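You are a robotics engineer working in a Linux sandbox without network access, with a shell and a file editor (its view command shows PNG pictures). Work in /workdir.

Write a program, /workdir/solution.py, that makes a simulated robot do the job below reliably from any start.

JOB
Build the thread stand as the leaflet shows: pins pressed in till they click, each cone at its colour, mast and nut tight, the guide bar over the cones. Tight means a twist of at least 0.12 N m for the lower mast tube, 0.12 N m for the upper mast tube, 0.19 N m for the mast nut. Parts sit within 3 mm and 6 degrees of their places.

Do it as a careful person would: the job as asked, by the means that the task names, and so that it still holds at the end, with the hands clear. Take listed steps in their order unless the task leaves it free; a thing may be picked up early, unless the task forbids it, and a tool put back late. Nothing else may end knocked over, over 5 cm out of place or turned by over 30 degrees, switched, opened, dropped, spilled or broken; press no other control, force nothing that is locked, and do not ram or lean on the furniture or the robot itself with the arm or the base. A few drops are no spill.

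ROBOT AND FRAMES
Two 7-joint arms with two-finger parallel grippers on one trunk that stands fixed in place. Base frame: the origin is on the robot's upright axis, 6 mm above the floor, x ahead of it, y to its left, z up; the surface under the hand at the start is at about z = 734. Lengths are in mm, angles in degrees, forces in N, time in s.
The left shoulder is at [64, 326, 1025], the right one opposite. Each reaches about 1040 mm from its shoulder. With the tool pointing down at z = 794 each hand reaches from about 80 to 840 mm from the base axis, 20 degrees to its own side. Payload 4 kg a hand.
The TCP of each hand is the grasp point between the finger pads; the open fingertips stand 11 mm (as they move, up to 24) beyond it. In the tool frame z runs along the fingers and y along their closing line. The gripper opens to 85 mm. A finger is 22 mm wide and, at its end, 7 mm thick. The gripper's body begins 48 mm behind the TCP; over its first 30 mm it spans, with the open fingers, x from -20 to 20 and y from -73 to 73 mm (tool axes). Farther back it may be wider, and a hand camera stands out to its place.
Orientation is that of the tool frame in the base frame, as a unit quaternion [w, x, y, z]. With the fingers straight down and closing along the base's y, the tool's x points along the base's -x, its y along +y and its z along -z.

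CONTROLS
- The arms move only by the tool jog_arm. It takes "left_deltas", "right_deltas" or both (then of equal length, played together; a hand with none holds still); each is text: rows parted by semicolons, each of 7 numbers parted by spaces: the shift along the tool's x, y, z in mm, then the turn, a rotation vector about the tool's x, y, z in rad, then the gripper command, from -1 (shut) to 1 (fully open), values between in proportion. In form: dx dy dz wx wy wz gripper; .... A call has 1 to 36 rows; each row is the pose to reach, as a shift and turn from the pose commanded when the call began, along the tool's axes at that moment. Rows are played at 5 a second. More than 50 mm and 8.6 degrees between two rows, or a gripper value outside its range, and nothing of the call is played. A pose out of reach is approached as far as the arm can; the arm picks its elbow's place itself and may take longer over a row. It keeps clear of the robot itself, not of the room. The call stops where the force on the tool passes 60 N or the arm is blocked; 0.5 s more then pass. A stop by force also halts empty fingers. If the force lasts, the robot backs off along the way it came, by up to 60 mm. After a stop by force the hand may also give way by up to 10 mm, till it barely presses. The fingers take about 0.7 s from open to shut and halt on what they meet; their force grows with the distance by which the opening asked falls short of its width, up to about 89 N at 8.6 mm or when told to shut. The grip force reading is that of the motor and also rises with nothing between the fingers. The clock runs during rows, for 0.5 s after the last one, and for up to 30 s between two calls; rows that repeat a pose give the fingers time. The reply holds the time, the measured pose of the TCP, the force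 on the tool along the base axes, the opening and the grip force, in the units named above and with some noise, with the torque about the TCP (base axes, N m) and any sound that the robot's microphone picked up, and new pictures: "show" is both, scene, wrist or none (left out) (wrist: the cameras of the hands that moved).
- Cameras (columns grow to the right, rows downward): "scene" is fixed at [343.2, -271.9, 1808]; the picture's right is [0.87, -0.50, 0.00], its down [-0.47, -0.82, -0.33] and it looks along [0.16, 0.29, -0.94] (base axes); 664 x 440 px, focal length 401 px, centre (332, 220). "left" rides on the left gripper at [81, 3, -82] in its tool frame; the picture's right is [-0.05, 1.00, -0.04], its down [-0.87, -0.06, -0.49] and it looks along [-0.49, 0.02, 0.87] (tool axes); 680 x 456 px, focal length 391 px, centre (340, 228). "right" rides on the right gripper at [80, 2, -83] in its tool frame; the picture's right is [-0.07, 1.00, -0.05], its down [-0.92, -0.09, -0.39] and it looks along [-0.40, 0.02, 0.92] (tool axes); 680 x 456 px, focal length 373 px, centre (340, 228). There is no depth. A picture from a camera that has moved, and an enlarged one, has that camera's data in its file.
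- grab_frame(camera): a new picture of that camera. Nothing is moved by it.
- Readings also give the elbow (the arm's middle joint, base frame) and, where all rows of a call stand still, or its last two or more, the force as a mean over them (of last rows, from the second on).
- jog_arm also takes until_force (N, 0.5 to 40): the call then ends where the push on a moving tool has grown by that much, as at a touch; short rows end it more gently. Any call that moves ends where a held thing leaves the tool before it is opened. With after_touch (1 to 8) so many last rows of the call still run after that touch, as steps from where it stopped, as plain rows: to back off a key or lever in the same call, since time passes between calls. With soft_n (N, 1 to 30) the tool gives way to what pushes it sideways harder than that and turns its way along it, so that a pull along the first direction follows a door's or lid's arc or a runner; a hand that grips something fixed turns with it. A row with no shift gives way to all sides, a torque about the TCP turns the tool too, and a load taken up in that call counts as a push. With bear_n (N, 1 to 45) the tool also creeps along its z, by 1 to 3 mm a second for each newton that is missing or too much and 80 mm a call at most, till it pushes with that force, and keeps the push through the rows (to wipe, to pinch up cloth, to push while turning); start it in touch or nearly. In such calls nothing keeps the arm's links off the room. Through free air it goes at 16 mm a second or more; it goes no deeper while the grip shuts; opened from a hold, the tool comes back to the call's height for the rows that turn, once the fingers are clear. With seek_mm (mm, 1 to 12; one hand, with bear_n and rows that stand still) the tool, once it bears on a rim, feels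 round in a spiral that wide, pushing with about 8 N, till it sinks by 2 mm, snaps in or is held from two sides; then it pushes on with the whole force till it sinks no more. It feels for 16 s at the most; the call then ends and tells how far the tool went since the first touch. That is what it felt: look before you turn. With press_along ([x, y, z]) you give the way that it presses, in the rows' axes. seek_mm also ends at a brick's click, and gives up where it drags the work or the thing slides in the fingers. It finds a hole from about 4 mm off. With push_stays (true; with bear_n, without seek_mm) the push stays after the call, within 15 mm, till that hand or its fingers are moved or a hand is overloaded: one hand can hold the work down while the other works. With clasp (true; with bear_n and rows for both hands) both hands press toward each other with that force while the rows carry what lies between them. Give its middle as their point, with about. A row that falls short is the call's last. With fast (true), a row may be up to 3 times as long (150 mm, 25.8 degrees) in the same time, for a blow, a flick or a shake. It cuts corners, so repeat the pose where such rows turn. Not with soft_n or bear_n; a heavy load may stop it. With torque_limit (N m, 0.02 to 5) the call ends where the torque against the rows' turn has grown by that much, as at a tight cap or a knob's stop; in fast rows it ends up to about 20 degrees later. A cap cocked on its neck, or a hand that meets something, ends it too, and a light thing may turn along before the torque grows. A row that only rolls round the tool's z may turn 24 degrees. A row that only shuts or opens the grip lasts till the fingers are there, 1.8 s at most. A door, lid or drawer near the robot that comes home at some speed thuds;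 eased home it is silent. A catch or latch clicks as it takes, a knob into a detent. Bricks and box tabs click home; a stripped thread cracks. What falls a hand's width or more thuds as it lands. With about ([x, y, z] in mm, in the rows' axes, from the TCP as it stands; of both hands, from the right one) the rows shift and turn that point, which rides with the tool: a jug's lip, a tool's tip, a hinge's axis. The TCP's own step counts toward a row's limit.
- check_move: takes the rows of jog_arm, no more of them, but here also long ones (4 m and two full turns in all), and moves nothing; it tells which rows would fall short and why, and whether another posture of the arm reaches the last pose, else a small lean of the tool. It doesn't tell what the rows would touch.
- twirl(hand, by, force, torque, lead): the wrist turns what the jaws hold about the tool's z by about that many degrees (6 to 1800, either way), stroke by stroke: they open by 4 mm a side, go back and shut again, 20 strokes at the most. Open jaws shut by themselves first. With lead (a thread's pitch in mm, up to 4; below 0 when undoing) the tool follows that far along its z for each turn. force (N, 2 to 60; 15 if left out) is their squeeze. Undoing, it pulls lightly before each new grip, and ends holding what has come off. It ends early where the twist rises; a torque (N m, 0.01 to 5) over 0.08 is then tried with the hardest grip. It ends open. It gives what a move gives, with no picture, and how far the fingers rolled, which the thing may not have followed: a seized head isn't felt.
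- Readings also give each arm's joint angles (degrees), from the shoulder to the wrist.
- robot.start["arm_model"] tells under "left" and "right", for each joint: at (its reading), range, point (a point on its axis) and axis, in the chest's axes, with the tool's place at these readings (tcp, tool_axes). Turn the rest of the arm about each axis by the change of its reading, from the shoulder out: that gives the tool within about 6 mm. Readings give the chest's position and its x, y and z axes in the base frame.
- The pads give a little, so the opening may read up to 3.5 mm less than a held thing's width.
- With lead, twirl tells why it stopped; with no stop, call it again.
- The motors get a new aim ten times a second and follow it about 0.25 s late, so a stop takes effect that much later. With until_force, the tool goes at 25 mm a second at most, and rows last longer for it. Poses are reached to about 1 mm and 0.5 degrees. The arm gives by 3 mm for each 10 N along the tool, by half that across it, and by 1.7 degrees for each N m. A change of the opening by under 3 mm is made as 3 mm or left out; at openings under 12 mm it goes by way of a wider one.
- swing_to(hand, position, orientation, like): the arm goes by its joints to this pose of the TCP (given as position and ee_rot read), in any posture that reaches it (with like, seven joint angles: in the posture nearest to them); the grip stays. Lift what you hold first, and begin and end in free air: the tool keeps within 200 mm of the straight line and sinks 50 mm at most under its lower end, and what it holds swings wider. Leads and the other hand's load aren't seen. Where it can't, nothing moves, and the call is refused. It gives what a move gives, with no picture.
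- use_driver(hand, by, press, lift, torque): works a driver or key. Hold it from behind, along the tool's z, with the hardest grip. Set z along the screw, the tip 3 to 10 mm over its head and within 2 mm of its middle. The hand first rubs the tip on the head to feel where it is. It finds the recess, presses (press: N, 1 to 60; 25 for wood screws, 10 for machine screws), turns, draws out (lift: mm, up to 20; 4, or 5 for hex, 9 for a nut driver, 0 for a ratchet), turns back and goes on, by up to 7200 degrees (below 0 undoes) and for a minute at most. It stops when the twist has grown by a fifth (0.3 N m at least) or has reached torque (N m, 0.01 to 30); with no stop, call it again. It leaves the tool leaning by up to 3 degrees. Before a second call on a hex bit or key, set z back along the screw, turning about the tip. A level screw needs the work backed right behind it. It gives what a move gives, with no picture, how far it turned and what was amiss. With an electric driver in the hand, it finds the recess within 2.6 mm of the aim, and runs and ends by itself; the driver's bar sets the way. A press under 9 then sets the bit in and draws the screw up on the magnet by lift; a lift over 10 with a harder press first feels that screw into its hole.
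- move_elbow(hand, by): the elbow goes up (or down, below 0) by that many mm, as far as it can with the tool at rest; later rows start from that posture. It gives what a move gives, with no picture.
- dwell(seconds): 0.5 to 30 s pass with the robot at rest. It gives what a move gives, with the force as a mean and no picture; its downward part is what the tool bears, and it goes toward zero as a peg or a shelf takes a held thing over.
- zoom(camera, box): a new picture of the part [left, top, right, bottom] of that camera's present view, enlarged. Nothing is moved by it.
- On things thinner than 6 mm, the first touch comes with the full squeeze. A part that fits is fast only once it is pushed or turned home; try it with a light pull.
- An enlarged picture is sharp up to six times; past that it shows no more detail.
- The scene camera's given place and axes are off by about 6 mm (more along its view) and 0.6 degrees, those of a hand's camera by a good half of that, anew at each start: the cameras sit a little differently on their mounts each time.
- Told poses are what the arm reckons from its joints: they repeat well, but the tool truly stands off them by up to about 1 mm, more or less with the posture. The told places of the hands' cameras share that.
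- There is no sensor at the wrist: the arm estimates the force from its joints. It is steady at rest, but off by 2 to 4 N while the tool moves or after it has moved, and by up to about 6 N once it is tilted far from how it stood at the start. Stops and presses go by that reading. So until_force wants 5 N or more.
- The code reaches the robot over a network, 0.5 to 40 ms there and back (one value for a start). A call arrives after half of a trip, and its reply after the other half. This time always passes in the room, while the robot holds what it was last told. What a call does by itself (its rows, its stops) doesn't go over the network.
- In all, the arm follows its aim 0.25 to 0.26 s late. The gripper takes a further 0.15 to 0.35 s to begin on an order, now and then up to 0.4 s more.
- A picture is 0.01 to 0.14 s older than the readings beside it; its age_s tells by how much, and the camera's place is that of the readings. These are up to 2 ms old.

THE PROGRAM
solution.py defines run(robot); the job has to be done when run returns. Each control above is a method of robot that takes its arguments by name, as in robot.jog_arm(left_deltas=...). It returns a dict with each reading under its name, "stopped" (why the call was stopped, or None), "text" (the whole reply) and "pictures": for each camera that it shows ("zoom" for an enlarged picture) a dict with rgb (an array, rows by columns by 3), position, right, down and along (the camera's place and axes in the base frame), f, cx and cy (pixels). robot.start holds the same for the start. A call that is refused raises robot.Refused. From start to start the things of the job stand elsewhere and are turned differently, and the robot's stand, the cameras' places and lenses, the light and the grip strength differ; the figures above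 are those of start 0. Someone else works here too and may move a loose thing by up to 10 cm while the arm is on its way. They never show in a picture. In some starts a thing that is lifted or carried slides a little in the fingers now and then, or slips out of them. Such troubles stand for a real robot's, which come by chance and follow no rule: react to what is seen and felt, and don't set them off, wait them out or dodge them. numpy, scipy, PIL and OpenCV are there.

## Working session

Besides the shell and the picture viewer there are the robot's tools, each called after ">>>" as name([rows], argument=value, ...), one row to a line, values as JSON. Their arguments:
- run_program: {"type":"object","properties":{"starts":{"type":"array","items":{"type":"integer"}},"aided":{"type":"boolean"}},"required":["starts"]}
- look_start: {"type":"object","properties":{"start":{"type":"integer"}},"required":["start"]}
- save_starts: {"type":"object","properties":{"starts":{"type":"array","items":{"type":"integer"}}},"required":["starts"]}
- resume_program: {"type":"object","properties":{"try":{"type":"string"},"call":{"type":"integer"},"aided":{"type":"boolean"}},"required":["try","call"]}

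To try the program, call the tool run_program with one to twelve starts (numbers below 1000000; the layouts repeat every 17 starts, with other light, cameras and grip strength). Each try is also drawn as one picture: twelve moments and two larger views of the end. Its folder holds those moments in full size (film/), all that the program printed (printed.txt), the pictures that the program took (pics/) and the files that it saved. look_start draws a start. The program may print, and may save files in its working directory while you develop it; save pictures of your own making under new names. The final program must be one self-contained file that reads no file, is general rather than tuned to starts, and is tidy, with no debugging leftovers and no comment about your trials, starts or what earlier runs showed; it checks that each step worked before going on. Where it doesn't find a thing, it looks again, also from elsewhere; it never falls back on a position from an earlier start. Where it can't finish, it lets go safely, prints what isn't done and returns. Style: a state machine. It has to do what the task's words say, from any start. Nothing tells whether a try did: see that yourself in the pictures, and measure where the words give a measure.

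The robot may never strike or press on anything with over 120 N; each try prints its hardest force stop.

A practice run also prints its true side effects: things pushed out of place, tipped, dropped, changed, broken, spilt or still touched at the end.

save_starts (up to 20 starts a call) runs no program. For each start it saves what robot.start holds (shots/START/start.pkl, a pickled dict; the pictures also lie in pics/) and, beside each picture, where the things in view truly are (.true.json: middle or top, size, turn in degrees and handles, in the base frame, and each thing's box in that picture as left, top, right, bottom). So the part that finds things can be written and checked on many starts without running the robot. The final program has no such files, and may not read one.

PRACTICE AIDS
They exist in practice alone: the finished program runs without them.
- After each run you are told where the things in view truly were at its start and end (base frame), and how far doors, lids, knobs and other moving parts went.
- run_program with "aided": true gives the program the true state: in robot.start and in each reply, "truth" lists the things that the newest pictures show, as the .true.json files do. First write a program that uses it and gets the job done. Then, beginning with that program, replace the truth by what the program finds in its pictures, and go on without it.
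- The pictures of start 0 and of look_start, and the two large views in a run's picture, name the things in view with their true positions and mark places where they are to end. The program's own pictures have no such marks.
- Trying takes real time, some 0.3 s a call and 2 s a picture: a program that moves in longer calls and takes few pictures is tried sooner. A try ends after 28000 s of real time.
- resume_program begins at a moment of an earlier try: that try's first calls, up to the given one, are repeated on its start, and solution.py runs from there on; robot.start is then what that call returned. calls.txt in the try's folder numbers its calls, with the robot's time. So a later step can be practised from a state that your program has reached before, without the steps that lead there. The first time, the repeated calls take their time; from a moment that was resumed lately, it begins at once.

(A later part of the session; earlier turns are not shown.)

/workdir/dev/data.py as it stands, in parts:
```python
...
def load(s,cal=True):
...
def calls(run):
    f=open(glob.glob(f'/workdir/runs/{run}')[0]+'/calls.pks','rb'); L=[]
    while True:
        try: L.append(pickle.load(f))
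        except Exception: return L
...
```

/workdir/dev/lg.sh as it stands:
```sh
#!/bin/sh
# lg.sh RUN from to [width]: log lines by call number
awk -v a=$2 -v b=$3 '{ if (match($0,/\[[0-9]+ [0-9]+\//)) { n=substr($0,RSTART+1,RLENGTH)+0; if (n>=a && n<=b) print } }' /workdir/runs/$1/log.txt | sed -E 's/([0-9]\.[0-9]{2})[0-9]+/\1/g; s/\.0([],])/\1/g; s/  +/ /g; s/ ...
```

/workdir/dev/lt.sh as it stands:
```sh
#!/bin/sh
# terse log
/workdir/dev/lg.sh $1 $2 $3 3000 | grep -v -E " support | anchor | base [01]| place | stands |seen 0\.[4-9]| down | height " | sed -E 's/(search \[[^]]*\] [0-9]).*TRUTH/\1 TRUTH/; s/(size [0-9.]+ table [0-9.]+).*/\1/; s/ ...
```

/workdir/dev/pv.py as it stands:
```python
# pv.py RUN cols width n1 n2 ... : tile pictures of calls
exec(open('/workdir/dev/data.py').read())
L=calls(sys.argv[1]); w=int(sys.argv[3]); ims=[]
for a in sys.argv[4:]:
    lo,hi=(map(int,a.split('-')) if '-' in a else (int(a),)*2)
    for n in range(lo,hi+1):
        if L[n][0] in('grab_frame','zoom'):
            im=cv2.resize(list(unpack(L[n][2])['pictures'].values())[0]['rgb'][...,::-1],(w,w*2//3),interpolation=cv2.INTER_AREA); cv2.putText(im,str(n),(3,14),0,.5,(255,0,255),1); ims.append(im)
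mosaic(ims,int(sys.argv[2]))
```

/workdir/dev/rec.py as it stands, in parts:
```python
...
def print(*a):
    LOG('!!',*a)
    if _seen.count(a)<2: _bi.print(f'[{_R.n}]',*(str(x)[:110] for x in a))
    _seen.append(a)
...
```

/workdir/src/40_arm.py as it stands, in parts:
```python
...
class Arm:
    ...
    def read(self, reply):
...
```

```bash
cd /workdir; dev/lg.sh 026_start199 240 600 200 | head -40; python3 dev/calls.py 026_start199 218 256 | cut -c1-220
```

```text
#240 seen 0.46 0.41 0.63 [0.4 0.4 0. ]
>take #242 width 12.10 12.40 [ 0. 0.1 91.1]
>fasten >screw #243 twirl 865.00 7 the twist at the wrist rose to the torque asked for [580. 122.7 849.7]
#244 twirl 2.00 2 the twist at the wrist rose to the torque asked for [579.5 122.5 849.6]
#246 tighten 27.97 [-0.22, -0.21, 0.32] None 64.20
>release >verify #250 base 0.06 [583.6 155.7 758.6]
#250 anchor base 0.03 [-0.3 0.6 0.7]
#250 !! Setback: the base is not where it was
>recover >find_base >recover >search #278 base 0.84 [600.2 151.1 758.7]
#278 search [579.9 122.7 761.7] 4 [('upper mast tube', [574, -56, 810], 0.49, 0), ('mast nut', [531, -69, 757], 0.73, 0), ('lower mast tube', [580, 123, 811], 0.5, 0)] TRUTH []
>inspect >choose >approach #278 PLAN lower mast tube left 0.18 [580. 123.4 849.9] lean 0.00 urg 2 None
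#281 seen 0.57 0.47 0.50 [-0.2 0.2 -0. ]
>take #283 width 12.40 12.40 [ 0.2 0. 91.2]
>fasten >screw #284 twirl 0.00 2 the twist at the wrist rose to the torque asked for [580.4 123.9 849.6]
#286 tighten 10.23 [-0.23, 0.09, 0.07] stopped in row 20 (left hand): the torque grew by the amount asked; the commanded pose is now the measured one 109.20
>release >verify #290 base 0.13 [601.6 151.1 758.7]
#290 anchor base 0.12 [ 0.6 -0.1 -0.7]
#290 !! Setback: the base is not where it was
>recover >find_base >recover >search #314 base 0.87 [604.4 148.4 758.3]
#314 search [580.4 124.6 761.3] 4 [('upper mast tube', [574, -56, 810], 0.49, 0), ('mast nut', [531, -69, 757], 0.73, 0), ('lower mast tube', [580, 124, 811], 0.47, 0)] TRUTH []
>inspect >choose >approach #314 PLAN lower mast tube left 0.17 [579.9 124.3 850. ] lean 0.00 urg 2 None
#317 seen 0.60 0.49 0.47 [-0.2 -0. -0. ]
>take #319 width 12.40 12.40 [ 0.2 -0.3 91.7]
>fasten >screw #320 twirl 2.00 2 the twist at the wrist rose to the torque asked for [580. 124.7 850.6]
#322 tighten 27.83 [-0.01, 0.02, 0.21] None 128.30
>release >verify #326 base 0.05 [604.2 147.8 758.3]
#326 anchor base 0.07 [0.2 0.7 1.1]
#326 !! Setback: the base is not where it was
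>recover >find_base >recover >search #350 base 0.80 [611.6 136.3 758.6]
#350 search [580.5 125. 761.6] 4 [('upper mast tube', [574, -56, 810], 0.49, 0), ('mast nut', [531, -69, 757], 0.73, 0), ('lower mast tube', [579, 125, 811], 0.47, 0)] TRUTH []
>inspect >choose >approach #350 PLAN lower mast tube left 0.13 [579.2 125. 850.3] lean 0.00 urg 2 None
#353 seen 0.60 0.48 0.47 [-0.3 -0. -0. ]
>take #355 width 12.40 12.40 [-0.5 0.2 92.3]
>fasten >screw #356 twirl 1.00 2 the twist at the wrist rose to the torque asked for [578.7 125.3 851.6]
#358 tighten 11.98 [-0.08, 0.2, 0.24] stopped in row 21 (left hand): the torque grew by the amount asked; the commanded pose is now the measured one 115.40
>release >verify #362 base 0.12 [610.1 133.9 758.6]
#362 anchor base 0.09 [ 1.6 -0.1 -0.4]
#362 !! Setback: the base is not where it was
>recover >find_base >recover >search #386 base 0.82 [613.4 129.7 758.7]
#386 search [578.6 125.1 761.6] 4 [('upper mast tube', [574, -56, 810], 0.49, 0), ('mast nut', [531, -69, 757], 0.73, 0), ('lower mast tube', [579, 126, 811], 0.5, 0)] TRUTH []
218 zoom r
220 jog_a l 13 {'fast': True} t265 p 453.3 463.3 1106.8 | j -38 22 12 83 -40 98 -58 | F -2 0 0 | w 85.1  
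222 jog_a r 21 {'fast': False} t270 p 668.8 -51.6 908.4 | j 43 49 26 63 -8 59 -44 | F -2 1 1 | w 23.9  
223 zoom r
224 jog_a r 22 {'until_force': 8} t275 p 667.6 -52.7 844.0 | j 43 53 25 68 -8 50 -44 | F 0 -1 -1 | w 23.9  
225 jog_a r 1  t276 p 667.6 -53.0 843.8 | j 43 52 25 68 -8 50 -44 | F 0 -1 -1 | w 12.4  
227 jog_a r 16 {'fast': False} t280 p 576.5 121.1 880.6 | j 56 50 21 64 -6 54 -37 | F 1 0 1 | w 12.4  
228 grab_frame r
229 zoom l
230 jog_a r 5 {'fast': False} t281 p 576.4 120.7 867.1 | j 56 51 21 65 -6 51 -37 | F 2 0 2 | w 12.4  
231 jog_a r 9 {'until_force': 8} t283 p 576.5 120.5 855.3 | j 56 52 21 66 -6 50 -38 | F 3 0 1 | w 12.4 stopped in row 8 (right hand): the force on the tool changed by as much as was asked; the  
232 jog_a r 1  t285 p 575.0 120.5 855.2 | j 57 52 22 65 -6 51 -38 | F 2 -1 2 | w 23.6  
233 jog_a r 6 {'fast': False} t286 p 575.3 120.3 920.1 | j 56 49 22 60 -5 60 -38 | F 0 0 0 | w 23.6  
234 grab_frame r
235 zoom l
237 jog_a r 13 {'fast': True} t290 p 451.1 -147.9 1110.7 | j 29 3 34 107 -47 66 -87 | F -1 3 0 | w 85.1  
239 jog_a l 14 {'fast': False} t293 p 579.6 121.8 916.5 | j 22 40 -0 73 0 67 -66 | F -0 1 -0 | w 23.6  
240 zoom l
241 jog_a l 21 {'until_force': 8} t298 p 580.3 121.9 853.7 | j 22 44 0 78 0 58 -66 | F -0 1 0 | w 23.6  
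242 jog_a l 1  t299 p 580.2 121.9 853.8 | j 22 44 0 78 0 58 -66 | F -1 1 0 | w 12.1  
243 twirl l 1 {'by': 1561.397491740623, 'force': 30, 'torque': 0.14, 'lead': 1.25} t370 p 580.3 122.9 850.5 | j 12 45 -17 78 14 58 34 | F -0 1 -1 | w 18.7 the twist at the wrist rose to the torque asked for 
244 twirl l 1 {'by': 696.3974917406231, 'force': 30, 'torque': 0.14, 'lead': 1.25} t383 p 579.8 122.7 850.4 | j 11 46 -18 78 15 58 40 | F 0 2 -1 | w 18.4 the twist at the wrist rose to the torque asked for 
245 jog_a l 1  t384 p 579.8 122.7 850.4 | j 11 46 -18 78 15 58 40 | F 0 1 -1 | w 12.1  
246 jog_a l 36 {'torque_limit': 0.5} t397 p 580.3 122.9 850.3 | j 8 47 -26 77 21 60 64 | F -2 1 0 | w 12.1  
247 jog_a l 1  t399 p 580.2 122.8 850.4 | j 8 47 -26 78 21 60 64 | F -1 1 0 | w 23.6  
248 jog_a l 6 {'fast': False} t400 p 580.3 123.2 915.4 | j 7 43 -27 73 19 68 66 | F -0 -0 -0 | w 23.6  
249 grab_frame l
250 zoom r
252 jog_a l 6 {'fast': True} t402 p 540.0 117.7 961.1 | j 5 36 -38 81 29 70 102 | F 0 0 0 | w 85.1  
253 grab_frame l
255 jog_a r 4 {'fast': True} t404 p 444.9 -169.5 1068.9 | j 22 7 37 117 -59 68 -66 | F 1 2 4 | w 85.1  
```

```bash
cd /workdir; dev/lt.sh 026_start204 1 1500 200 | tail -n +1 | awk 'NR<=8 || /#(3[3-9][0-9]|[4-9][0-9][0-9]|1[0-9][0-9][0-9]) /' | head -80
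```

```text
>begin >survey #77 size 0.96 table 733.71
>inspect #92 INSPECT pin [584.1 309.4 780. ] 0.40 -> 0.62 0.69 [ 0.1 -0.3 -0.2] 0
#104 INSPECT pin [626. 401.3 782. ] 0.39 -> 0.68 0.74 [ 0.1 -0.3 -0.3] 0
#116 INSPECT pin [594.7 361. 780.1] 0.35 -> 0.66 0.73 [ 0.5 -0.1 -0.4] 0
#116 PLAN pin left 1.04 [626.5 403.3 813. ] lean 9.00 urg 0 None
#121 width 7.20 7.30 [-9.2 0.4 67.7]
#125 held 0.55 0.55 [-0.8 -0.2 0.6] 0.50 off [-0.2 0.7 27.2] 7.20
>press #128 press 22 10 69 True [ 0.3 -0.7 0.3] [0.1, 1.3, 16.3]
#333 width 39.90 39.46 [-8.8 0.3 71.5]
#337 held 0.67 0.67 [-2. -0.1 5.4] 1.30 off [-2. -0. 68.2] 38.40
#340 held 0.66 0.66 [-0. 0.1 -0.1] 0.12 off [ 0.3 -0.4 75.3] 38.40
#347 VERIFY yellow cone 0.68 [ 0.1 0.1 -0.3] 0.17 20.09 True
#347 PLAN red cone right 0.11 [ 659.6 -273. 812.7] lean 0.00 urg 0 None
#352 width 41.70 39.46 [-0.5 0.3 70.9]
#354 HEARD thud
#354 !! Setback: the right arm stopped in row 7 (right hand): the held thing left the tool; the commanded pose is now the measured one
#368 search [ 652.8 -245.3 753.7] 4 TRUTH []
>inspect #368 PLAN red cone right 0.10 [ 661.7 -272.4 812.4] lean 0.00 urg 0 None
#373 width 41.70 39.46 [-0.3 1. 70.4]
#377 held 0.61 0.61 [-0.5 -0.7 0.2] 0.48 off [-1. 0.1 75.7] 41.70
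#383 VERIFY red cone 0.66 [ 1.4 -0.9 -0.6] 0.13 -29.88 True
#383 PLAN upper mast tube right 1.47 [ 626.8 -203.9 834.4] lean 18.00 urg 0 None
#388 width 12.00 12.11 [-24.6 0.2 88.6]
#392 held 0.63 0.63 [-0. -0.5 -0.2] 0.31 off [-12. 1. 27.5] 12.00
#398 VERIFY upper mast tube 0.60 [-0.1 -0.3 4.4] 0.23 39.70 False
#398 PLAN upper mast tube left 0.87 [613.4 47.8 937.7] lean 0.10 urg 2 None
#405 width 12.00 12.11 [ 0.1 -0.6 90.1]
>screw #406 twirl 960.00 6 None [613.9 48. 935.4]
#407 twirl 229.00 4 the twist at the wrist rose to the torque asked for [613.6 48.7 934.6]
#408 twirl 2.00 2 the twist at the wrist rose to the torque asked for [613.5 48.6 934.8]
#410 tighten 27.72 [-0.22, 0.37, 0.36] None 33.50
#414 VERIFY upper mast tube 0.65 [-0.1 -0.3 0.1] 0.44 0.18 True
#414 PLAN guide bar left 1.79 [706.9 351. 769.5] lean 5.96 urg 0 None
#419 width 13.20 13.45 [-29.6 -0.3 23.2]
#423 held 0.56 0.56 [ 0.1 -0.3 0.1] 0.28 off [-7.6 8.5 43. ] 12.90
#426 BEAR [ 0.5 -0.1 15.2]
#427 SEEK [1.7 0.7 0.7]
#434 VERIFY guide bar 0.53 [-0.4 -0.7 -1.1] 1.49 0.73 True
>check_bar #436 BAR 0.64 0.72 3.38 [-0.3 -0.6 1. ]
#436 PLAN mast nut left 3.38 [ 536.6 -164.2 771. ] lean 9.00 urg 0 None
#443 width 25.50 25.17 [-2.6 -0.5 28.2]
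#447 held 0.54 0.54 [0.4 0.6 0.1] 2.30 off [-0.3 11.6 26.7] 25.50
#453 VERIFY mast nut 0.63 [-0.2 -0.9 7.5] 0.42 -90.04 False
>check_bar #455 BAR 0.55 0.07 3.27 [-0.3 -0.5 0.5]
#455 PLAN mast nut left 0.70 [613.8 48.5 987.2] lean 0.50 urg 2 None
#460 width 26.10 25.17 [-0.1 0.1 26.7]
>screw #461 twirl 820.00 6 None [614.6 48.6 985.2]
#462 twirl 720.00 5 None [614.1 48.6 983.2]
#463 twirl 720.00 5 None [615. 48.8 981.7]
#464 twirl 194.00 4 the twist at the wrist rose to the torque asked for [613.9 48.8 981.4]
#465 twirl 2.00 2 the twist at the wrist rose to the torque asked for [614. 48.8 981.6]
#467 tighten 27.54 [-0.06, 0.63, 0.4] None 63.50
#471 VERIFY mast nut 0.58 [-0.1 -0.7 -0.5] 0.55 -0.01 True
>check_bar #473 BAR 0.55 -17.71 0.17 [-0. -0.5 -0.4]
#473 PLAN guide bar left 1.30 [628.5 25.8 962.5] lean 0.17 urg 2 None
#478 width 12.90 13.45 [-26.9 0.5 25.8]
#483 VERIFY guide bar 0.55 [-0.4 -0.3 -0.7] 0.55 0.18 True
>check_bar #485 BAR 0.56 0.02 0.92 [-0. -0. 0.5]
#485 PLAN mast nut left 0.55 [613.1 49.1 979.7] lean 0.29 urg 2 None
#490 width 25.50 25.17 [-0.1 0.2 26.5]
>screw #491 twirl 12.00 2 the twist at the wrist rose to the torque asked for [615.8 48.9 979.5]
#493 tighten 14.10 [-0.23, 0.04, 0.11] stopped in row 24 (left hand): the torque grew by the amount asked; the commanded pose is now the measured one 45.50
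#497 VERIFY mast nut 0.45 [ 0.3 -0.2 -1.1] 0.44 -0.01 True
>check_bar #499 BAR 0.57 -36.33 0.07 [ 2.5 -1.8 -0.3]
#499 PLAN guide bar right 0.85 [598.9 -6.7 963.9] lean 8.94 urg 1 None
#507 width 14.70 13.45 [ 26.2 -50.3 31.9]
>lift #509 !! Setback: the guide bar is caught
#524 BASE MOVED
#615 !! Setback: the base is not found
#632 BASE MOVED
#718 !! Setback: the base is not found
#730 BASE MOVED
#816 !! Setback: the base is not found
#828 BASE MOVED
#914 !! Setback: the base is not found
#926 BASE MOVED
#1012 !! Setback: the base is not found
#1024 BASE MOVED
#1110 !! Setback: the base is not found
#1122 BASE MOVED
```

```bash
cd /workdir; cat dev/x1.py | head -50; for r in runs/023*; do echo $r; grep -E "X1|twirl|tight|roll" $r/log.txt | cut -c1-170 | head -32; done 2>/dev/null | head -110
```

```text
# experiment: tightening with weak grips
Bench.due=lambda s:[x for x in s.kit.steps if x.number==3 and not x.done]
def _screw(self):
    arm,rb=self.arm,self.robot; h=arm.side; arm.load=None
    def yaw():
        r=rb.grab_frame(camera='scene'); return [x['yaw'] for x in r['truth'] if 'lower mast' in x['name']]
    def tw(by,f,t):
        r=arm.read(rb.twirl(hand=h,by=by,force=f,torque=t,lead=1.25)); arm.opening=arm.width; LOG('TW',by,f,t,r.get('fingers rolled'),r.get('strokes'),r['stopped'],yaw()); return r['stopped']
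    def M(r): return round(r[h+'_moment'][2]*100)
    def roll(a,n,**o): P=arm.pose; return arm.jog([P*Pose(R=turn(UP*a*min(1,(k+1)/n))) for k in range(n+2)],**o)
    def still(): return M(arm.jog([arm.pose]*3))
    P0=arm.pose
    def home(): arm.move(Pose([*P0.p[:2],arm.pose.p[2]],P0.R))
    for by in (900,300,150,150,150):
        if tw(by,30,.14): break
    for k in range(3):
        home(); o=[still()]; arm.grip(0); o+=[still(),'roll']
        for j in range(6):
            o.append(M(roll(4,4)))
            if abs(o[-1]-o[1])>45: break
        o+=['still',still(),still(),'open']; arm.grip(20); o+=[still(),still(),'free',M(roll(4,4)),M(roll(4,4)),'back',M(roll(-4,4)),M(roll(-4,4))]; LOG('OWN',o,yaw(),arm.joints[6])
    for lim in (.08,.12,.16,.2,.25):
        home(); arm.grip(0); j=arm.pose; r=roll(25,25,torque_limit=lim); a=(j.inverse()*arm.pose).angle; m=still(); arm.grip(20); LOG('LIM',lim,a,r['stopped'],m-still(),yaw())
    for f in (15,30,60): home(); tw(300,f,.14)
    home(); arm.grip(0); o=[still()]
    for j in range(8): o.append((M(roll(-3,3)),*yaw()))
    arm.grip(20); LOG('UNDO',o,still())
    arm.grip(0); o=[still()]
    for j in range(12): o.append((M(roll(3,3)),*yaw()))
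    arm.grip(20); LOG('REDO',o,still())
    self.fast=True; self.placed.pose=self.bench.seat(self.step); return self.release
Builder.screw=_screw
runs/023_start124
[154 267/655s] OWN [-10, -15, 'roll', 14, 18, 15, 13, 14, 9, 'still', 5, 2, 'open', -9, -9, 'free', -5, -9, 'back', -11, -4] [-101.0] -96.20
[174 295/681s] OWN [-12, -15, 'roll', 4, 9, 8, 14, 5, 9, 'still', 8, 7, 'open', -5, -7, 'free', -15, -16, 'back', -11, -1] [-101.0] -95.40
[194 324/709s] OWN [-5, -5, 'roll', 18, 11, 6, 9, 13, 12, 'still', 11, 7, 'open', -7, -7, 'free', -10, -8, 'back', 1, -1] [-101.0] -95.90
runs/023_start129
[235 361/806s] OWN [-12, -4, 'roll', 0, 5, 7, 5, 16, 1, 'still', -1, -2, 'open', -8, -8, 'free', -8, -15, 'back', -4, -13] [128.0] -52.00
[255 389/833s] OWN [-8, -15, 'roll', 3, 5, 5, -8, 1, 9, 'still', 5, 3, 'open', -10, -11, 'free', -13, 2, 'back', -9, 2] [128.0] -52.10
[275 417/862s] OWN [-10, -9, 'roll', -8, -3, 5, 1, -7, 10, 'still', 7, 7, 'open', -4, -5, 'free', -17, -25, 'back', -13, -5] [128.0] -52.40
runs/023_start130
[177 328/811s] OWN [4, 4, 'roll', 15, 8, 17, 17, 36, 31, 'still', 32, 28, 'open', 25, 24, 'free', 34, 27, 'back', 22, 20] [116.0] -53.70
[197 356/838s] OWN [30, 25, 'roll', 43, 39, 37, 33, 27, 18, 'still', 17, 14, 'open', 12, 11, 'free', 12, 3, 'back', 10, 4] [116.0] -53.80
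[217 384/869s] OWN [17, 16, 'roll', 7, 24, 17, 22, 17, 19, 'still', 17, 18, 'open', 7, 8, 'free', 14, 19, 'back', 21, 29] [116.0] -53.70
runs/023_start140
[143 290/660s] OWN [9, 12, 'roll', 33, 8, 37, 49, 31, 17, 'still', 17, 12, 'open', -4, -4, 'free', -7, 11, 'back', 32, 28] [-163.0] -70.10
[163 318/685s] OWN [20, 16, 'roll', 37, 39, 51, 44, 27, 36, 'still', 32, 31, 'open', 11, 12, 'free', 23, 25, 'back', 19, 6] [-163.0] -69.70
[183 347/711s] OWN [8, 3, 'roll', 35, 41, 35, 25, 23, 20, 'still', 18, 11, 'open', 18, 18, 'free', 11, 18, 'back', 18, 1] [-163.0] -70.50
```

```bash
cd /workdir; python3 dev/pv.py 026_start204 3 450 454 455 470 473 484 485 498 499 506; for r in runs/026*; do grep -h -E "tighten" $r/log.txt | cut -c1-110; echo; done
```

```text
[246 397/1252s] tighten 27.97 [-0.22, -0.21, 0.32] None 64.20
[286 449/1304s] tighten 10.23 [-0.23, 0.09, 0.07] stopped in row 20 (left hand): the torque grew by the amount
[322 498/1360s] tighten 27.83 [-0.01, 0.02, 0.21] None 128.30
[358 546/1410s] tighten 11.98 [-0.08, 0.2, 0.24] stopped in row 21 (left hand): the torque grew by the amount 
[394 597/1467s] tighten 28.39 [-0.09, 0.17, 0.22] None 129.50
[430 651/1533s] tighten 27.97 [-0.06, -0.08, 0.29] None 128.80
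[468 706/1593s] tighten 28.00 [-0.12, -0.2, 0.15] None 121.90
[507 787/1686s] tighten 27.63 [0.07, -0.03, 0.29] None 40.40
[551 850/1748s] tighten 27.74 [-0.06, -0.12, 0.19] None 129.40

[191 365/823s] tighten 27.55 [-0.12, 0.12, 0.51] None -98.40
[405 770/1332s] tighten 12.43 [-0.13, 0.39, 0.19] stopped in row 23 (left hand): the torque grew by the amount
[450 1018/1828s] tighten 0.89 [0.09, 0.29, 0.23] stopped in row 6 (left hand): the torque grew by the amount a

[213 397/904s] tighten 27.90 [-0.13, 0.1, 0.39] None 20.60
[410 820/1459s] tighten 27.72 [-0.22, 0.37, 0.36] None 33.50
[467 1135/2083s] tighten 27.54 [-0.06, 0.63, 0.4] None 63.50
[493 1178/2194s] tighten 14.10 [-0.23, 0.04, 0.11] stopped in row 24 (left hand): the torque grew by the amoun

[205 399/777s] tighten 28.23 [0.05, 0.1, 0.27] None -152.00
[349 758/1306s] tighten 27.78 [0.02, -0.07, 0.11] None -67.30
[407 1029/1868s] tighten 2.73 [-0.13, 0.13, 0.09] stopped in row 9 (right hand): the torque grew by the amount
```

View /workdir/v/a.png

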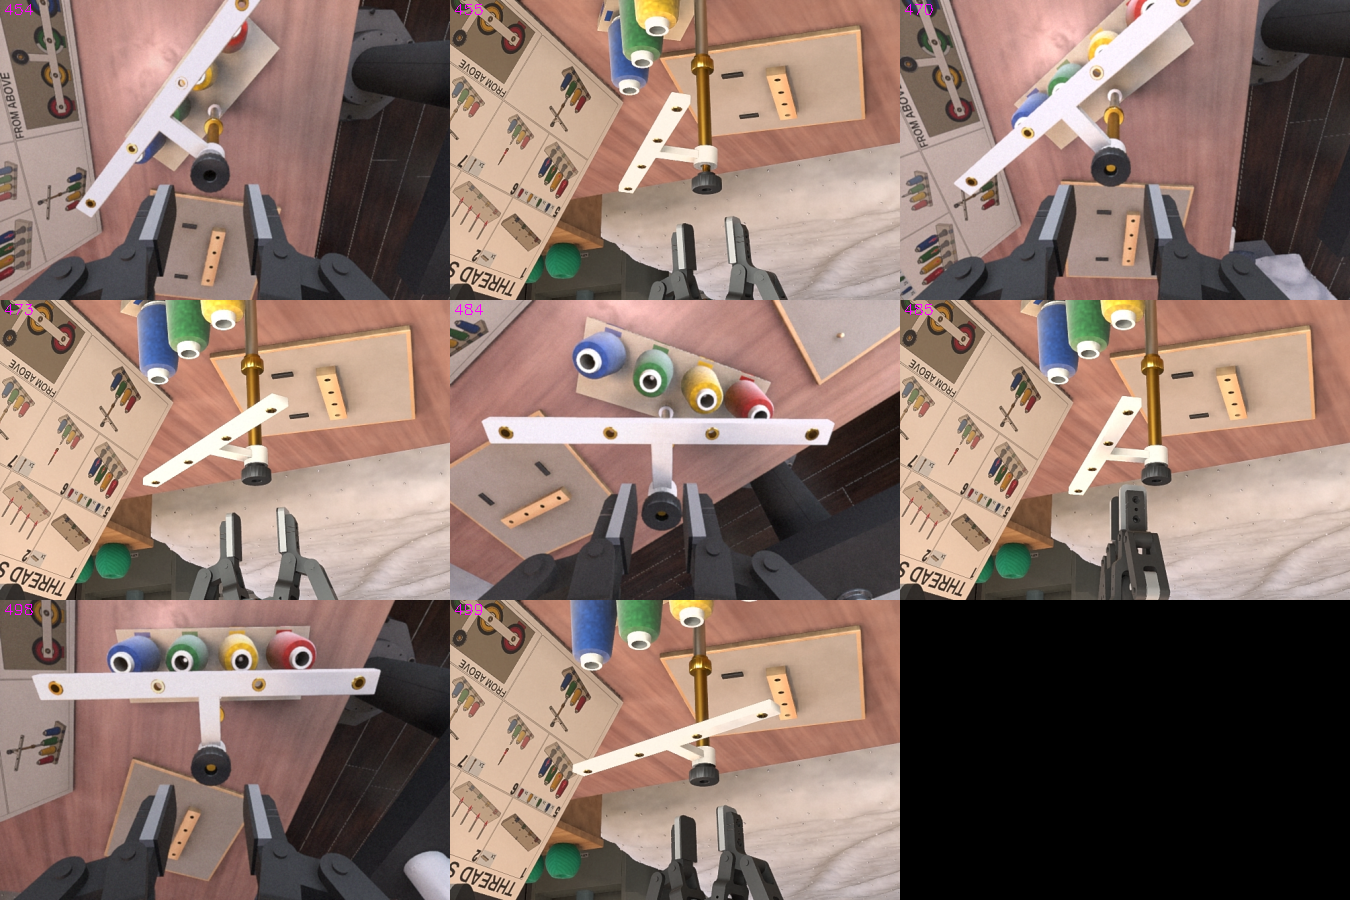

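```bash
cd /workdir; cat dev/data.py | head -60; cat > dev/tq.py <<'E'
exec(open('/workdir/dev/data.py').read())
import glob
for d in sorted(glob.glob('runs/02[456]*')):
    f=open(d+'/calls.pks','rb'); L=[]
    while True:
        try: x=pickle.load(f)
        except Exception: break
        if isinstance(x[2],dict): x[2].pop('pictures',None)
        L.append(x)
    o=[]
    for i,(n,kw,r,t) in enumerate(L):
        if 'torque_limit' in kw:
            s='left' if 'left_deltas' in kw else 'right'
            o.append(f"#{i} w{r[s+'_width']:.0f} g{r[s+'_grip_force']:.0f} "+'/'.join('%d'%(100*L[k][2][s+'_moment'][2]) for k in range(i-2,i+3) if s+'_moment' in L[k][2])+('S' if r['stopped'] else ''))
    print(d[5:],' | '.join(o))
E
timeout 500 python3 dev/tq.py
```

```text
import glob,pickle,sys,time,os
for f in sorted(glob.glob('/workdir/src/*.py')): exec(compile(open(f).read(),f,'exec'))
np.set_printoptions(precision=2,suppress=True,linewidth=220)
cv2.setNumThreads(1)
def unpack(r):
    if isinstance(r,str): return r
    r=dict(r); r['pictures']={k:{**p,'rgb':cv2.imdecode(p['png'],1)} for k,p in r['pictures'].items()}; return r
class Fake: pass
SETS={int(f.split('start')[1].split('/')[0]):f for f in sorted(glob.glob('/workdir/runs/01[5-7]*/calls.pkl'))}
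SETS.pop(33)
def load(s,cal=True):
    f=SETS.get(s,s); L=pickle.load(open(f,'rb')); rb=Fake(); rb.start=unpack(L[0][2]); A=[Arm(rb,k) for k in('left','right')]; V=[]; T=[]
    for n,kw,r,t in L:
        if isinstance(r,str): continue
        for x in r.get('truth') or []:
            if not any(y['name']==x['name'] and norm(np.subtract(y['centre'],x['centre']))<15 for y in T): T.append(x)
        if 'left_position' in r:
            for a in A: a.read(r)
        if n=='grab_frame': a=A[kw['camera']=='right']; V.append(View(a,unpack(r)['pictures'][a.side]))
    pts=None; c=f.replace('calls.pkl','cal.pkl')
    if cal:
        if not os.path.exists(c): pts=calibrate(A,V); pickle.dump(([a.lens_error for a in A],pts),open(c,'wb'))
        e,pts=pickle.load(open(c,'rb'))
        for a,x in zip(A,e): a.lens_error=x
        for v in V: v.place_camera()
    return A,V,T,pts
def overlay(v,parts,crop=None,sc=1,reach=1):
    im=v.rgb[...,::-1].copy(); o=np.zeros(2)
    if crop is not None:
        c,h=crop; h=h*v.f/v.camera.local(c)[2]; o=v.project(c)-h; sc=sc/(2*h)
        im=cv2.warpAffine(im,np.array([[sc,0,-o[0]*sc],[0,sc,-o[1]*sc]]),(int(round(2*h*sc)),)*2,flags=cv2.INTER_CUBIC)
    for p in parts:
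        if not v.sees(p): continue
        m=Misfit(v,p,reach)
        for q,(e,a,l) in zip((v.project(m.points)-o)*sc,m.table):
            if l>0: cv2.circle(im,tuple(np.round(q*16).astype(int)),14,(0,255,0) if a*np.exp(-e*e)>.3 else (0,0,255),-1,cv2.LINE_AA,4)
    return im
def mosaic(ims,cols,f='/workdir/v/a.png'):
    ims=list(ims); ims+=[ims[0]*0]*(-len(ims)%cols); cv2.imwrite(f,np.vstack([np.hstack(ims[i:i+cols]) for i in range(0,len(ims),cols)]))
def truthparts(s,V,T):
    p,R,z=pickle.load(open(SETS[s].replace('calls','base'),'rb')); out=[Part(Base(z),Pose(p,R))]
    K=[(Lathe(c,CONE,c,z),c+' th') for c in COLOURS]+[(Lathe('hold',HOLDER,'black',z),'holder'),(Lathe('up',UPPER,'brass',z),'upper'),(Lathe('low',LOWER,'steel',z),'lower'),(Lathe('pin',PIN,'steel',z),'spool pin'),(Lathe('nut',NUT,'black',z),'nut')]
    for sh,key in K: out+=[Part(sh,Pose(x['centre']-sh.middle)) for x in T if key in x['name'] and 'board' not in x['name'] and x['tilt']==0]
    return out

def LOG(*a): print(*a)
def SHOW(*a): pass
def calls(run):
    f=open(glob.glob(f'/workdir/runs/{run}')[0]+'/calls.pks','rb'); L=[]
    while True:
        try: L.append(pickle.load(f))
        except Exception: return L
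def views_of(L,A,a,b):
    V=[]
    for i,(n,kw,r,t) in enumerate(L[:b+1]):
        if isinstance(r,str): continue
        if 'left_position' in r and i>=a-40:
            for x in A: x.read(r)
        if n in('grab_frame','zoom') and i>=a and kw['camera']!='scene': x=A[kw['camera']=='right']; V.append(View(x,list(unpack(r)['pictures'].values())[0])); V[-1].n=i
    return V
024_start137 #215 w12 g97 -6/-5/0/-2/-8S | #614 w12 g97 -7/-4/15/7/1S | #757 w26 g97 2/2/21/17/-17S
024_start138 #583 w12 g41 -13/-11/16/8/9 | #584 w12 g42 -11/16/8/9/-7 | #585 w12 g42 16/8/9/-7/-20 | #914 w12 g43 0/-2/13/11/11 | #915 w12 g42 -2/13/11/11/-11 | #916 w12 g42 13/11/11/-11/-11 | #1056 w26 g42 -14/-15/27/35/43 | #1057 w26 g42 -15/27/35/43/-2 | #1058 w26 g42 27/35/43/-2/-15
024_start149 #245 w12 g59 6/7/20/19/14 | #246 w12 g59 7/20/19/14/5 | #247 w12 g59 20/19/14/5/-26 | #670 w12 g58 -5/-6/3/4/9 | #671 w12 g58 -6/3/4/9/-11 | #672 w12 g59 3/4/9/-11/-8 | #770 w26 g59 -18/-19/-5/-6/-8 | #771 w26 g58 -19/-5/-6/-8/-9 | #772 w26 g58 -5/-6/-8/-9/-26 | #787 w26 g59 -10/-9/27/47/67 | #788 w26 g58 -9/27/47/67/-8 | #789 w26 g58 27/47/67/-8/-12
024_start150 #261 w13 g79 9/13/33/31/31 | #262 w13 g79 13/33/31/31/7 | #263 w12 g79 33/31/31/7/13
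025_start153 #379 w12 g62 6/9/38/11/-8 | #777 w12 g63 3/3/30/2/-7 | #935 w26 g62 7/8/14/2/-2S
025_start156 #379 w13 g42 -26/-30/-2/-7/-9S | #824 w13 g41 -4/1/45/-11/6
025_start161 
025_start162 #346 w12 g73 11/17/23/0/-23
026_start199 #246 w12 g92 -1/2/32/21/10 | #286 w12 g92 2/3/7/19/7S | #322 w12 g91 9/15/21/7/12 | #358 w12 g92 -13/-13/24/21/3S | #394 w12 g92 7/22/22/16/15 | #430 w12 g92 6/-1/28/10/3 | #468 w12 g91 -5/-5/15/1/-4 | #507 w12 g92 5/6/28/10/-6 | #551 w12 g92 9/-10/19/-2/17
026_start202 #191 w13 g94 -7/5/51/0/-21 | #405 w13 g95 15/22/19/23/5S | #450 w28 g95 5/6/23/16/5S
026_start204 #213 w12 g76 -1/10/39/3/-5 | #410 w12 g76 -11/-3/36/-5/-15 | #467 w26 g76 2/1/40/-1/-5 | #493 w25 g76 -1/-2/11/3/4S
026_start210 #205 w13 g47 -5/-3/27/9/-9 | #349 w13 g47 4/8/11/-12/-5 | #407 w27 g47 9/10/9/10/9S
```

```bash
cd /workdir; for r in runs/023*; do echo $r; grep -E "TW|LIM|UNDO|REDO" $r/log.txt | sed -E 's/the twist at the wrist rose to the torque asked for/ROSE/; s/stopped in row [0-9]+ \([a-z]+ hand\): the torque grew by the amount asked; the commanded pose is now the measured one/STOP/; s/\[[0-9]+ [0-9]+\/[0-9]+s\]//; s/\.0([]),])/\1/g; s/\.00//g; s/>[a-z]+ //g' | tr '\n' '|' | cut -c1-1300; echo; done
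```

```text
runs/023_start124
>_screw  TW 900 30 0.14 830 6 None [-38]| TW 300 30 0.14 61 3 ROSE [-100]| LIM 0.08 0.39 STOP -4 [-100]| LIM 0.12 1.23 STOP -2 [-101]| LIM 0.16 0.63 STOP -5 [-100]| LIM 0.20 1.45 STOP -3 [-101]| LIM 0.25 2.32 STOP -4 [-101]| TW 300 15 0.14 1 2 ROSE [-99]| TW 300 30 0.14 2 2 ROSE [-99]| TW 300 60 0.14 2 2 ROSE [-100]| UNDO [-5, (-17, -97), (-10, -94), (-8, -91), (-7, -88), (-10, -85), (-9, -82), (-6, -79), (-6, -76)] -5| REDO [-6, (0, -79), (6, -82), (2, -85), (-4, -88), (6, -91), (13, -94), (7, -97), (12, -100), (26, -101), (29, -101), (22, -101), (13, -101)] 3|

runs/023_start129
>_screw  TW 900 30 0.14 900 6 None [164]| TW 300 30 0.14 37 2 ROSE [129]| LIM 0.08 0.44 STOP -7 [129]| LIM 0.12 6.16 STOP -2 [128]| LIM 0.16 3.33 STOP -8 [129]| LIM 0.20 6.05 STOP 0 [128]| LIM 0.25 3.46 STOP -3 [128]| TW 300 15 0.14 2 2 ROSE [130]| TW 300 30 0.14 2 2 ROSE [131]| TW 300 60 0.14 2 2 ROSE [131]| UNDO [-5, (-25, 134), (-18, 137), (-14, 140), (-21, 143), (-7, 146), (1, 149), (-20, 152), (-4, 155)] -7| REDO [-6, (-7, 152), (3, 149), (3, 146), (0, 143), (-11, 140), (2, 137), (-4, 134), (2, 131), (-14, 128), (2, 128), (3, 128), (-4, 128)] -16|

runs/023_start130
>_screw  TW 900 30 0.14 900 6 None [83]| TW 300 30 0.14 300 3 None [143]| TW 150 30 0.14 22 2 ROSE [118]| LIM 0.08 5.50 STOP -6 [117]| LIM 0.12 1.18 STOP -6 [116]| LIM 0.16 2.10 STOP 11 [116]| LIM 0.20 5.23 STOP -6 [117]| LIM 0.25 6.10 STOP -2 [117]| TW 300 15 0.14 2 2 ROSE [119]| TW 300 30 0.14 271 4 ROSE [117]| TW 300 60 0.14 2 2 ROSE [118]| UNDO [22, (19, 120), (15, 123), (9, 126), (9, 129), (1, 132), (9, 135), (4, 138), (15, 141)] -7| REDO [-3, (4, 138), (10, 135), (12, 132), (3, 129), (1, 127), (-1, 124), (-4, 121), (2, 118), (17, 116), (22, 116), (22, 116), (20, 116)] 4|

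runs/023_start140
>_screw  TW 900 30 0.14 870 6 None [-119]| TW 300 30 0.14 300 3 None [-59]| TW 150 30 0.14 93 3 ROSE [-159]| LIM 0.08 0.40 STOP -5 [-163]| LIM 0.12 0.36 STOP -11 [-163]| LIM 0.16 0.81 STOP -8 [-163]| LIM 0.20 0.54 STOP -4 [-163]| LIM 0.25 17.24 STOP -12 [-163]| TW 300 15 0.14 1 2 ROSE [-159]| TW 300 30 0.14 2 2 ROSE [-160]| TW 300 60 0.14 1 2 ROSE [-159]| UNDO [30, (18, -159), (2, -157), (17, -155), (8, -152), (15, -149), (14, -147), (22, -144), (8, -140)] 11| REDO [8, (16, -143), (14, -146), (4, -149), (28, -152), (21, -155), (31, -157), (22, -160), (26, -163), (20, -163), (31, -163), (36, -163), (31, -163)] 21|
```

```bash
cd /workdir; dev/lg.sh 026_start199 380 600 120 | grep -E "twirl|base 0.[5-9]" | sed -E 's/the twist at the wrist rose to the torque asked for/ROSE/'; for r in runs/02[1-6]*; do echo $r $(grep -h -E " BAR " $r/log.txt | sed -E 's/.*BAR ([0-9.]+) ([-0-9.]+) .*/\1:\2/'); done | grep :; for r in 026_start202 026_start204 026_start210 024_start137; do echo $r $(grep -h -E "\] base |PLAN" runs/$r/log.txt | sed -E 's/.*\] base ([0-9.]+) .*/\1/; s/.*PLAN (...).*/\1/' | head -90); done
```

```text
>recover >find_base >recover >search #386 base 0.82 [613.4 129.7 758.7]
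>fasten >screw #392 twirl 2.00 2 ROSE [579.6 125.5 850.1]
>recover >find_base >recover >search #422 base 0.85 [613.2 117. 758.6]
>fasten >screw #428 twirl 2.00 2 ROSE [579.3 127. 850.6]
>recover >find_base >recover >search #460 base 0.82 [603. 101.9 758.5]
>fasten >screw #466 twirl 1.00 2 ROSE [579.2 126.6 850.1]
>recover >find_base >recover >search #498 base 0.82 [587.6 93.7 758.5]
>fasten >screw #504 twirl 142.00 3 ROSE [580.1 125.9 850.2]
#505 twirl 2.00 2 ROSE [580.1 125.8 850.2]
>recover >find_base >recover >search #543 base 0.81 [570.1 157.8 758.7]
>fasten >screw #549 twirl 2.00 2 ROSE [580.1 124.6 850.3]
>recover >find_base >recover >search #579 base 0.80 [590.4 158.8 758.5]
runs/021_start135 0.70:0.69 0.50:0.64 0.56:-0.98
runs/024_start137 0.66:0.90 0.52:1.35
runs/024_start138 0.72:1.27 0.58:0.51
runs/024_start149 0.61:0.12 0.43:-0.14 0.51:-0.11
runs/025_start153 0.19:2.11
runs/026_start202 0.63:0.28 0.51:-0.15
runs/026_start204 0.64:0.72 0.55:0.07 0.55:-17.71 0.56:0.02 0.57:-36.33
runs/026_start210 0.66:0.50 0.55:1.33
026_start202 pin 0.88 0.87 pin 0.85 0.82 pin 0.89 0.90 pin 0.90 0.90 low 0.91 0.90 con 0.87 0.88 con 0.87 0.89 con 0.87 con 0.89 0.88 con 0.90 0.89 blu 0.80 0.81 gre 0.86 0.84 yel 0.57 0.60 red red 0.54 0.55 0.73 red 0.75 upp 0.62 0.60 upp 0.68 gui 0.65 0.60 mas 0.34 0.50
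026_start204 pin 0.90 0.89 pin 0.92 0.92 pin 0.90 0.91 pin 0.89 0.88 low 0.87 0.87 low 0.81 con con 0.86 0.88 con 0.87 0.87 con 0.82 0.86 con 0.84 0.84 blu 0.74 0.75 gre 0.76 0.69 yel 0.56 0.61 0.67 red 0.78 red 0.56 0.53 upp 0.53 0.52 upp 0.66 gui 0.63 0.50 mas 0.33 0.41 mas 0.06 gui 0.14 mas 0.06 gui 0.05 0.05 0.03 0.02 0.02 0.03 0.03 0.03 0.03 0.03
026_start210 pin 0.88 0.89 pin 0.90 0.89 pin 0.89 0.88 pin 0.87 pin 0.75 0.83 low 0.90 0.81 con 0.84 0.87 con 0.87 0.88 con 0.89 0.89 con 0.87 0.85 blu 0.87 0.87 gre 0.87 0.86 yel 0.48 0.62 red 0.60 0.63 upp 0.51 0.71 gui 0.59 0.57 0.63 mas 0.71 0.64
024_start137 pin 0.00 0.00 pin 0.87 0.89 pin 0.86 0.87 pin 0.88 0.88 low low 0.83 0.88 con 0.82 0.83 con 0.86 0.85 con 0.83 0.86 con 0.87 0.87 red red 0.00 0.00 yel 0.75 0.80 gre gre gre 0.00 0.00 0.45 blu blu 0.66 0.69 0.63 upp upp 0.59 0.00 upp 0.62 gui gui 0.28 0.54 mas mas mas mas 0.70 0.68
```

```bash
cd /workdir; for r in runs/02[4-6]*; do echo $r $(grep -h -E "twirl|tighten|PLAN (low|upp|mast)" $r/log.txt | sed -E 's/.*PLAN (...).*/\1/; s/.*tighten.*/T/; s/.*twirl ([0-9]+)[.0]* ([0-9]+) (None|the tw|it tu).* ([0-9.]+) ?\]/\1,\2\3@\4/; s/None/-/; s/the tw/R/; s/it tu/H/' | uniq); done; python3 dev/calls.py 026_start202 180 460 | grep twirl | cut -c1-60;  python3 dev/calls.py 026_start210 180 460 | grep twirl | cut -c1-60; python3 dev/calls.py 026_start204 180 470 | grep twirl | cut -c1-60
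```

```text
runs/024_start137 low 1030,6-@840.3 245,4R@839. 2,2R@839.1 T upp 1030,6-@934.5 245,4R@934.1 2,2R@934.1 T mas 820,6-@984.6 720,5-@983.6 450,5R@983.1 2,2R@983.3 T
runs/024_start138 low 850,6-@849.5 69,3R@849.8 1,2R@849.9 T upp 790,5-@947. 144,3R@946.6 2,2R@946.7 T mas 1000,6-@996.4 710,5-@994.5 219,4R@994.2 1,2R@994.3 T
runs/024_start149 low 980,6-@850.5 69,3R@850.3 2,2R@850.3 T upp 1020,6-@943.9 22,2R@943.5 T mas 970,6-@991.4 305,3-@990. T mas 545,6R@989.4 2,2R@989.5 T mas
runs/024_start150 low 980,6-@859.3 71,3R@859.2 2,2R@859.3 T upp
runs/025_start153 low 840,6-@840.2 361,5R@839.8 1,2R@839.8 T upp 780,5-@934.4 415,5R@934.2 2,2R@934.2 T mas 990,6-@981.6 710,5-@979.8 720,5-@978.2 41,2R@978. 2,2R@978. T
runs/025_start156 low 891,7R@861.9 2,2R@862. T upp 875,7R@958.9 2,2R@959.2 T mas
runs/025_start161 low
runs/025_start162 low 990,6-@849.8 296,4R@850.4 2,2R@850.5 T upp
runs/026_start199 low 865,7R@849.7 2,2R@849.6 T low 0,2R@849.6 T low 2,2R@850.6 T low 1,2R@851.6 T low 2,2R@850.1 T low 2,2R@850.6 T low 1,2R@850.1 T low 142,3R@850.2 2,2R@850.2 T low 2,2R@850.3 T
runs/026_start202 low 810,6-@851.2 119,3R@850.3 2,2R@850.4 T upp 916,7R@952.9 1,2R@953.1 T mas 1000,6-@1004.7 720,5-@1002.4 143,3R@1002.5 2,2R@1002.8 T
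runs/026_start204 low 990,6-@841.9 209,4R@842.6 2,2R@842.6 T upp 960,6-@935.4 229,4R@934.6 2,2R@934.8 T mas 820,6-@985.2 720,5-@983.2 720,5-@981.7 194,4R@981.4 2,2R@981.6 T mas 12,2R@979.5 T
runs/026_start210 low 860,6-@851.4 322,4R@850.1 2,2R@850.1 T upp 960,6-@951.1 244,4R@950.2 2,2R@950.3 T mas 800,5-@1002.7 720,5-@1001.4 461,5R@1000.6 2,2R@1000.8 T
187 twirl r 1 {'by': 1640.8262507411819, 'force': 30, 'torqu
188 twirl r 1 {'by': 830.8262507411819, 'force': 30, 'torque
189 twirl r 1 {'by': 711.8262507411819, 'force': 30, 'torque
402 twirl l 1 {'by': 1800.0, 'force': 30, 'torque': 0.14, 'l
403 twirl l 1 {'by': 918.5414088720063, 'force': 30, 'torque
445 twirl l 1 {'by': 1800.0, 'force': 30, 'torque': 0.14, 'l
446 twirl l 1 {'by': 1423.9827429465404, 'force': 30, 'torqu
447 twirl l 1 {'by': 703.9827429465404, 'force': 30, 'torque
448 twirl l 1 {'by': 560.9827429465404, 'force': 30, 'torque
201 twirl r 1 {'by': 1800.0, 'force': 30, 'torque': 0.14, 'l
202 twirl r 1 {'by': 1151.9266800492987, 'force': 30, 'torqu
203 twirl r 1 {'by': 829.9266800492987, 'force': 30, 'torque
345 twirl r 1 {'by': 1800.0, 'force': 30, 'torque': 0.14, 'l
346 twirl r 1 {'by': 951.7428175040295, 'force': 30, 'torque
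347 twirl r 1 {'by': 707.7428175040295, 'force': 30, 'torque
402 twirl r 1 {'by': 1800.0, 'force': 30, 'torque': 0.14, 'l
403 twirl r 1 {'by': 1800.0, 'force': 30, 'torque': 0.14, 'l
404 twirl r 1 {'by': 1174.911036690275, 'force': 30, 'torque
405 twirl r 1 {'by': 713.9110366902751, 'force': 30, 'torque
209 twirl l 1 {'by': 1800.0, 'force': 30, 'torque': 0.14, 'l
210 twirl l 1 {'by': 838.3857758014638, 'force': 30, 'torque
211 twirl l 1 {'by': 629.3857758014638, 'force': 30, 'torque
406 twirl l 1 {'by': 1800.0, 'force': 30, 'torque': 0.14, 'l
407 twirl l 1 {'by': 1069.026405610839, 'force': 30, 'torque
408 twirl l 1 {'by': 840.026405610839, 'force': 30, 'torque'
461 twirl l 1 {'by': 1800.0, 'force': 30, 'torque': 0.14, 'l
462 twirl l 1 {'by': 1800.0, 'force': 30, 'torque': 0.14, 'l
463 twirl l 1 {'by': 1402.749045056651, 'force': 30, 'torque
464 twirl l 1 {'by': 682.7490450566511, 'force': 30, 'torque
465 twirl l 1 {'by': 488.7490450566511, 'force': 30, 'torque
```

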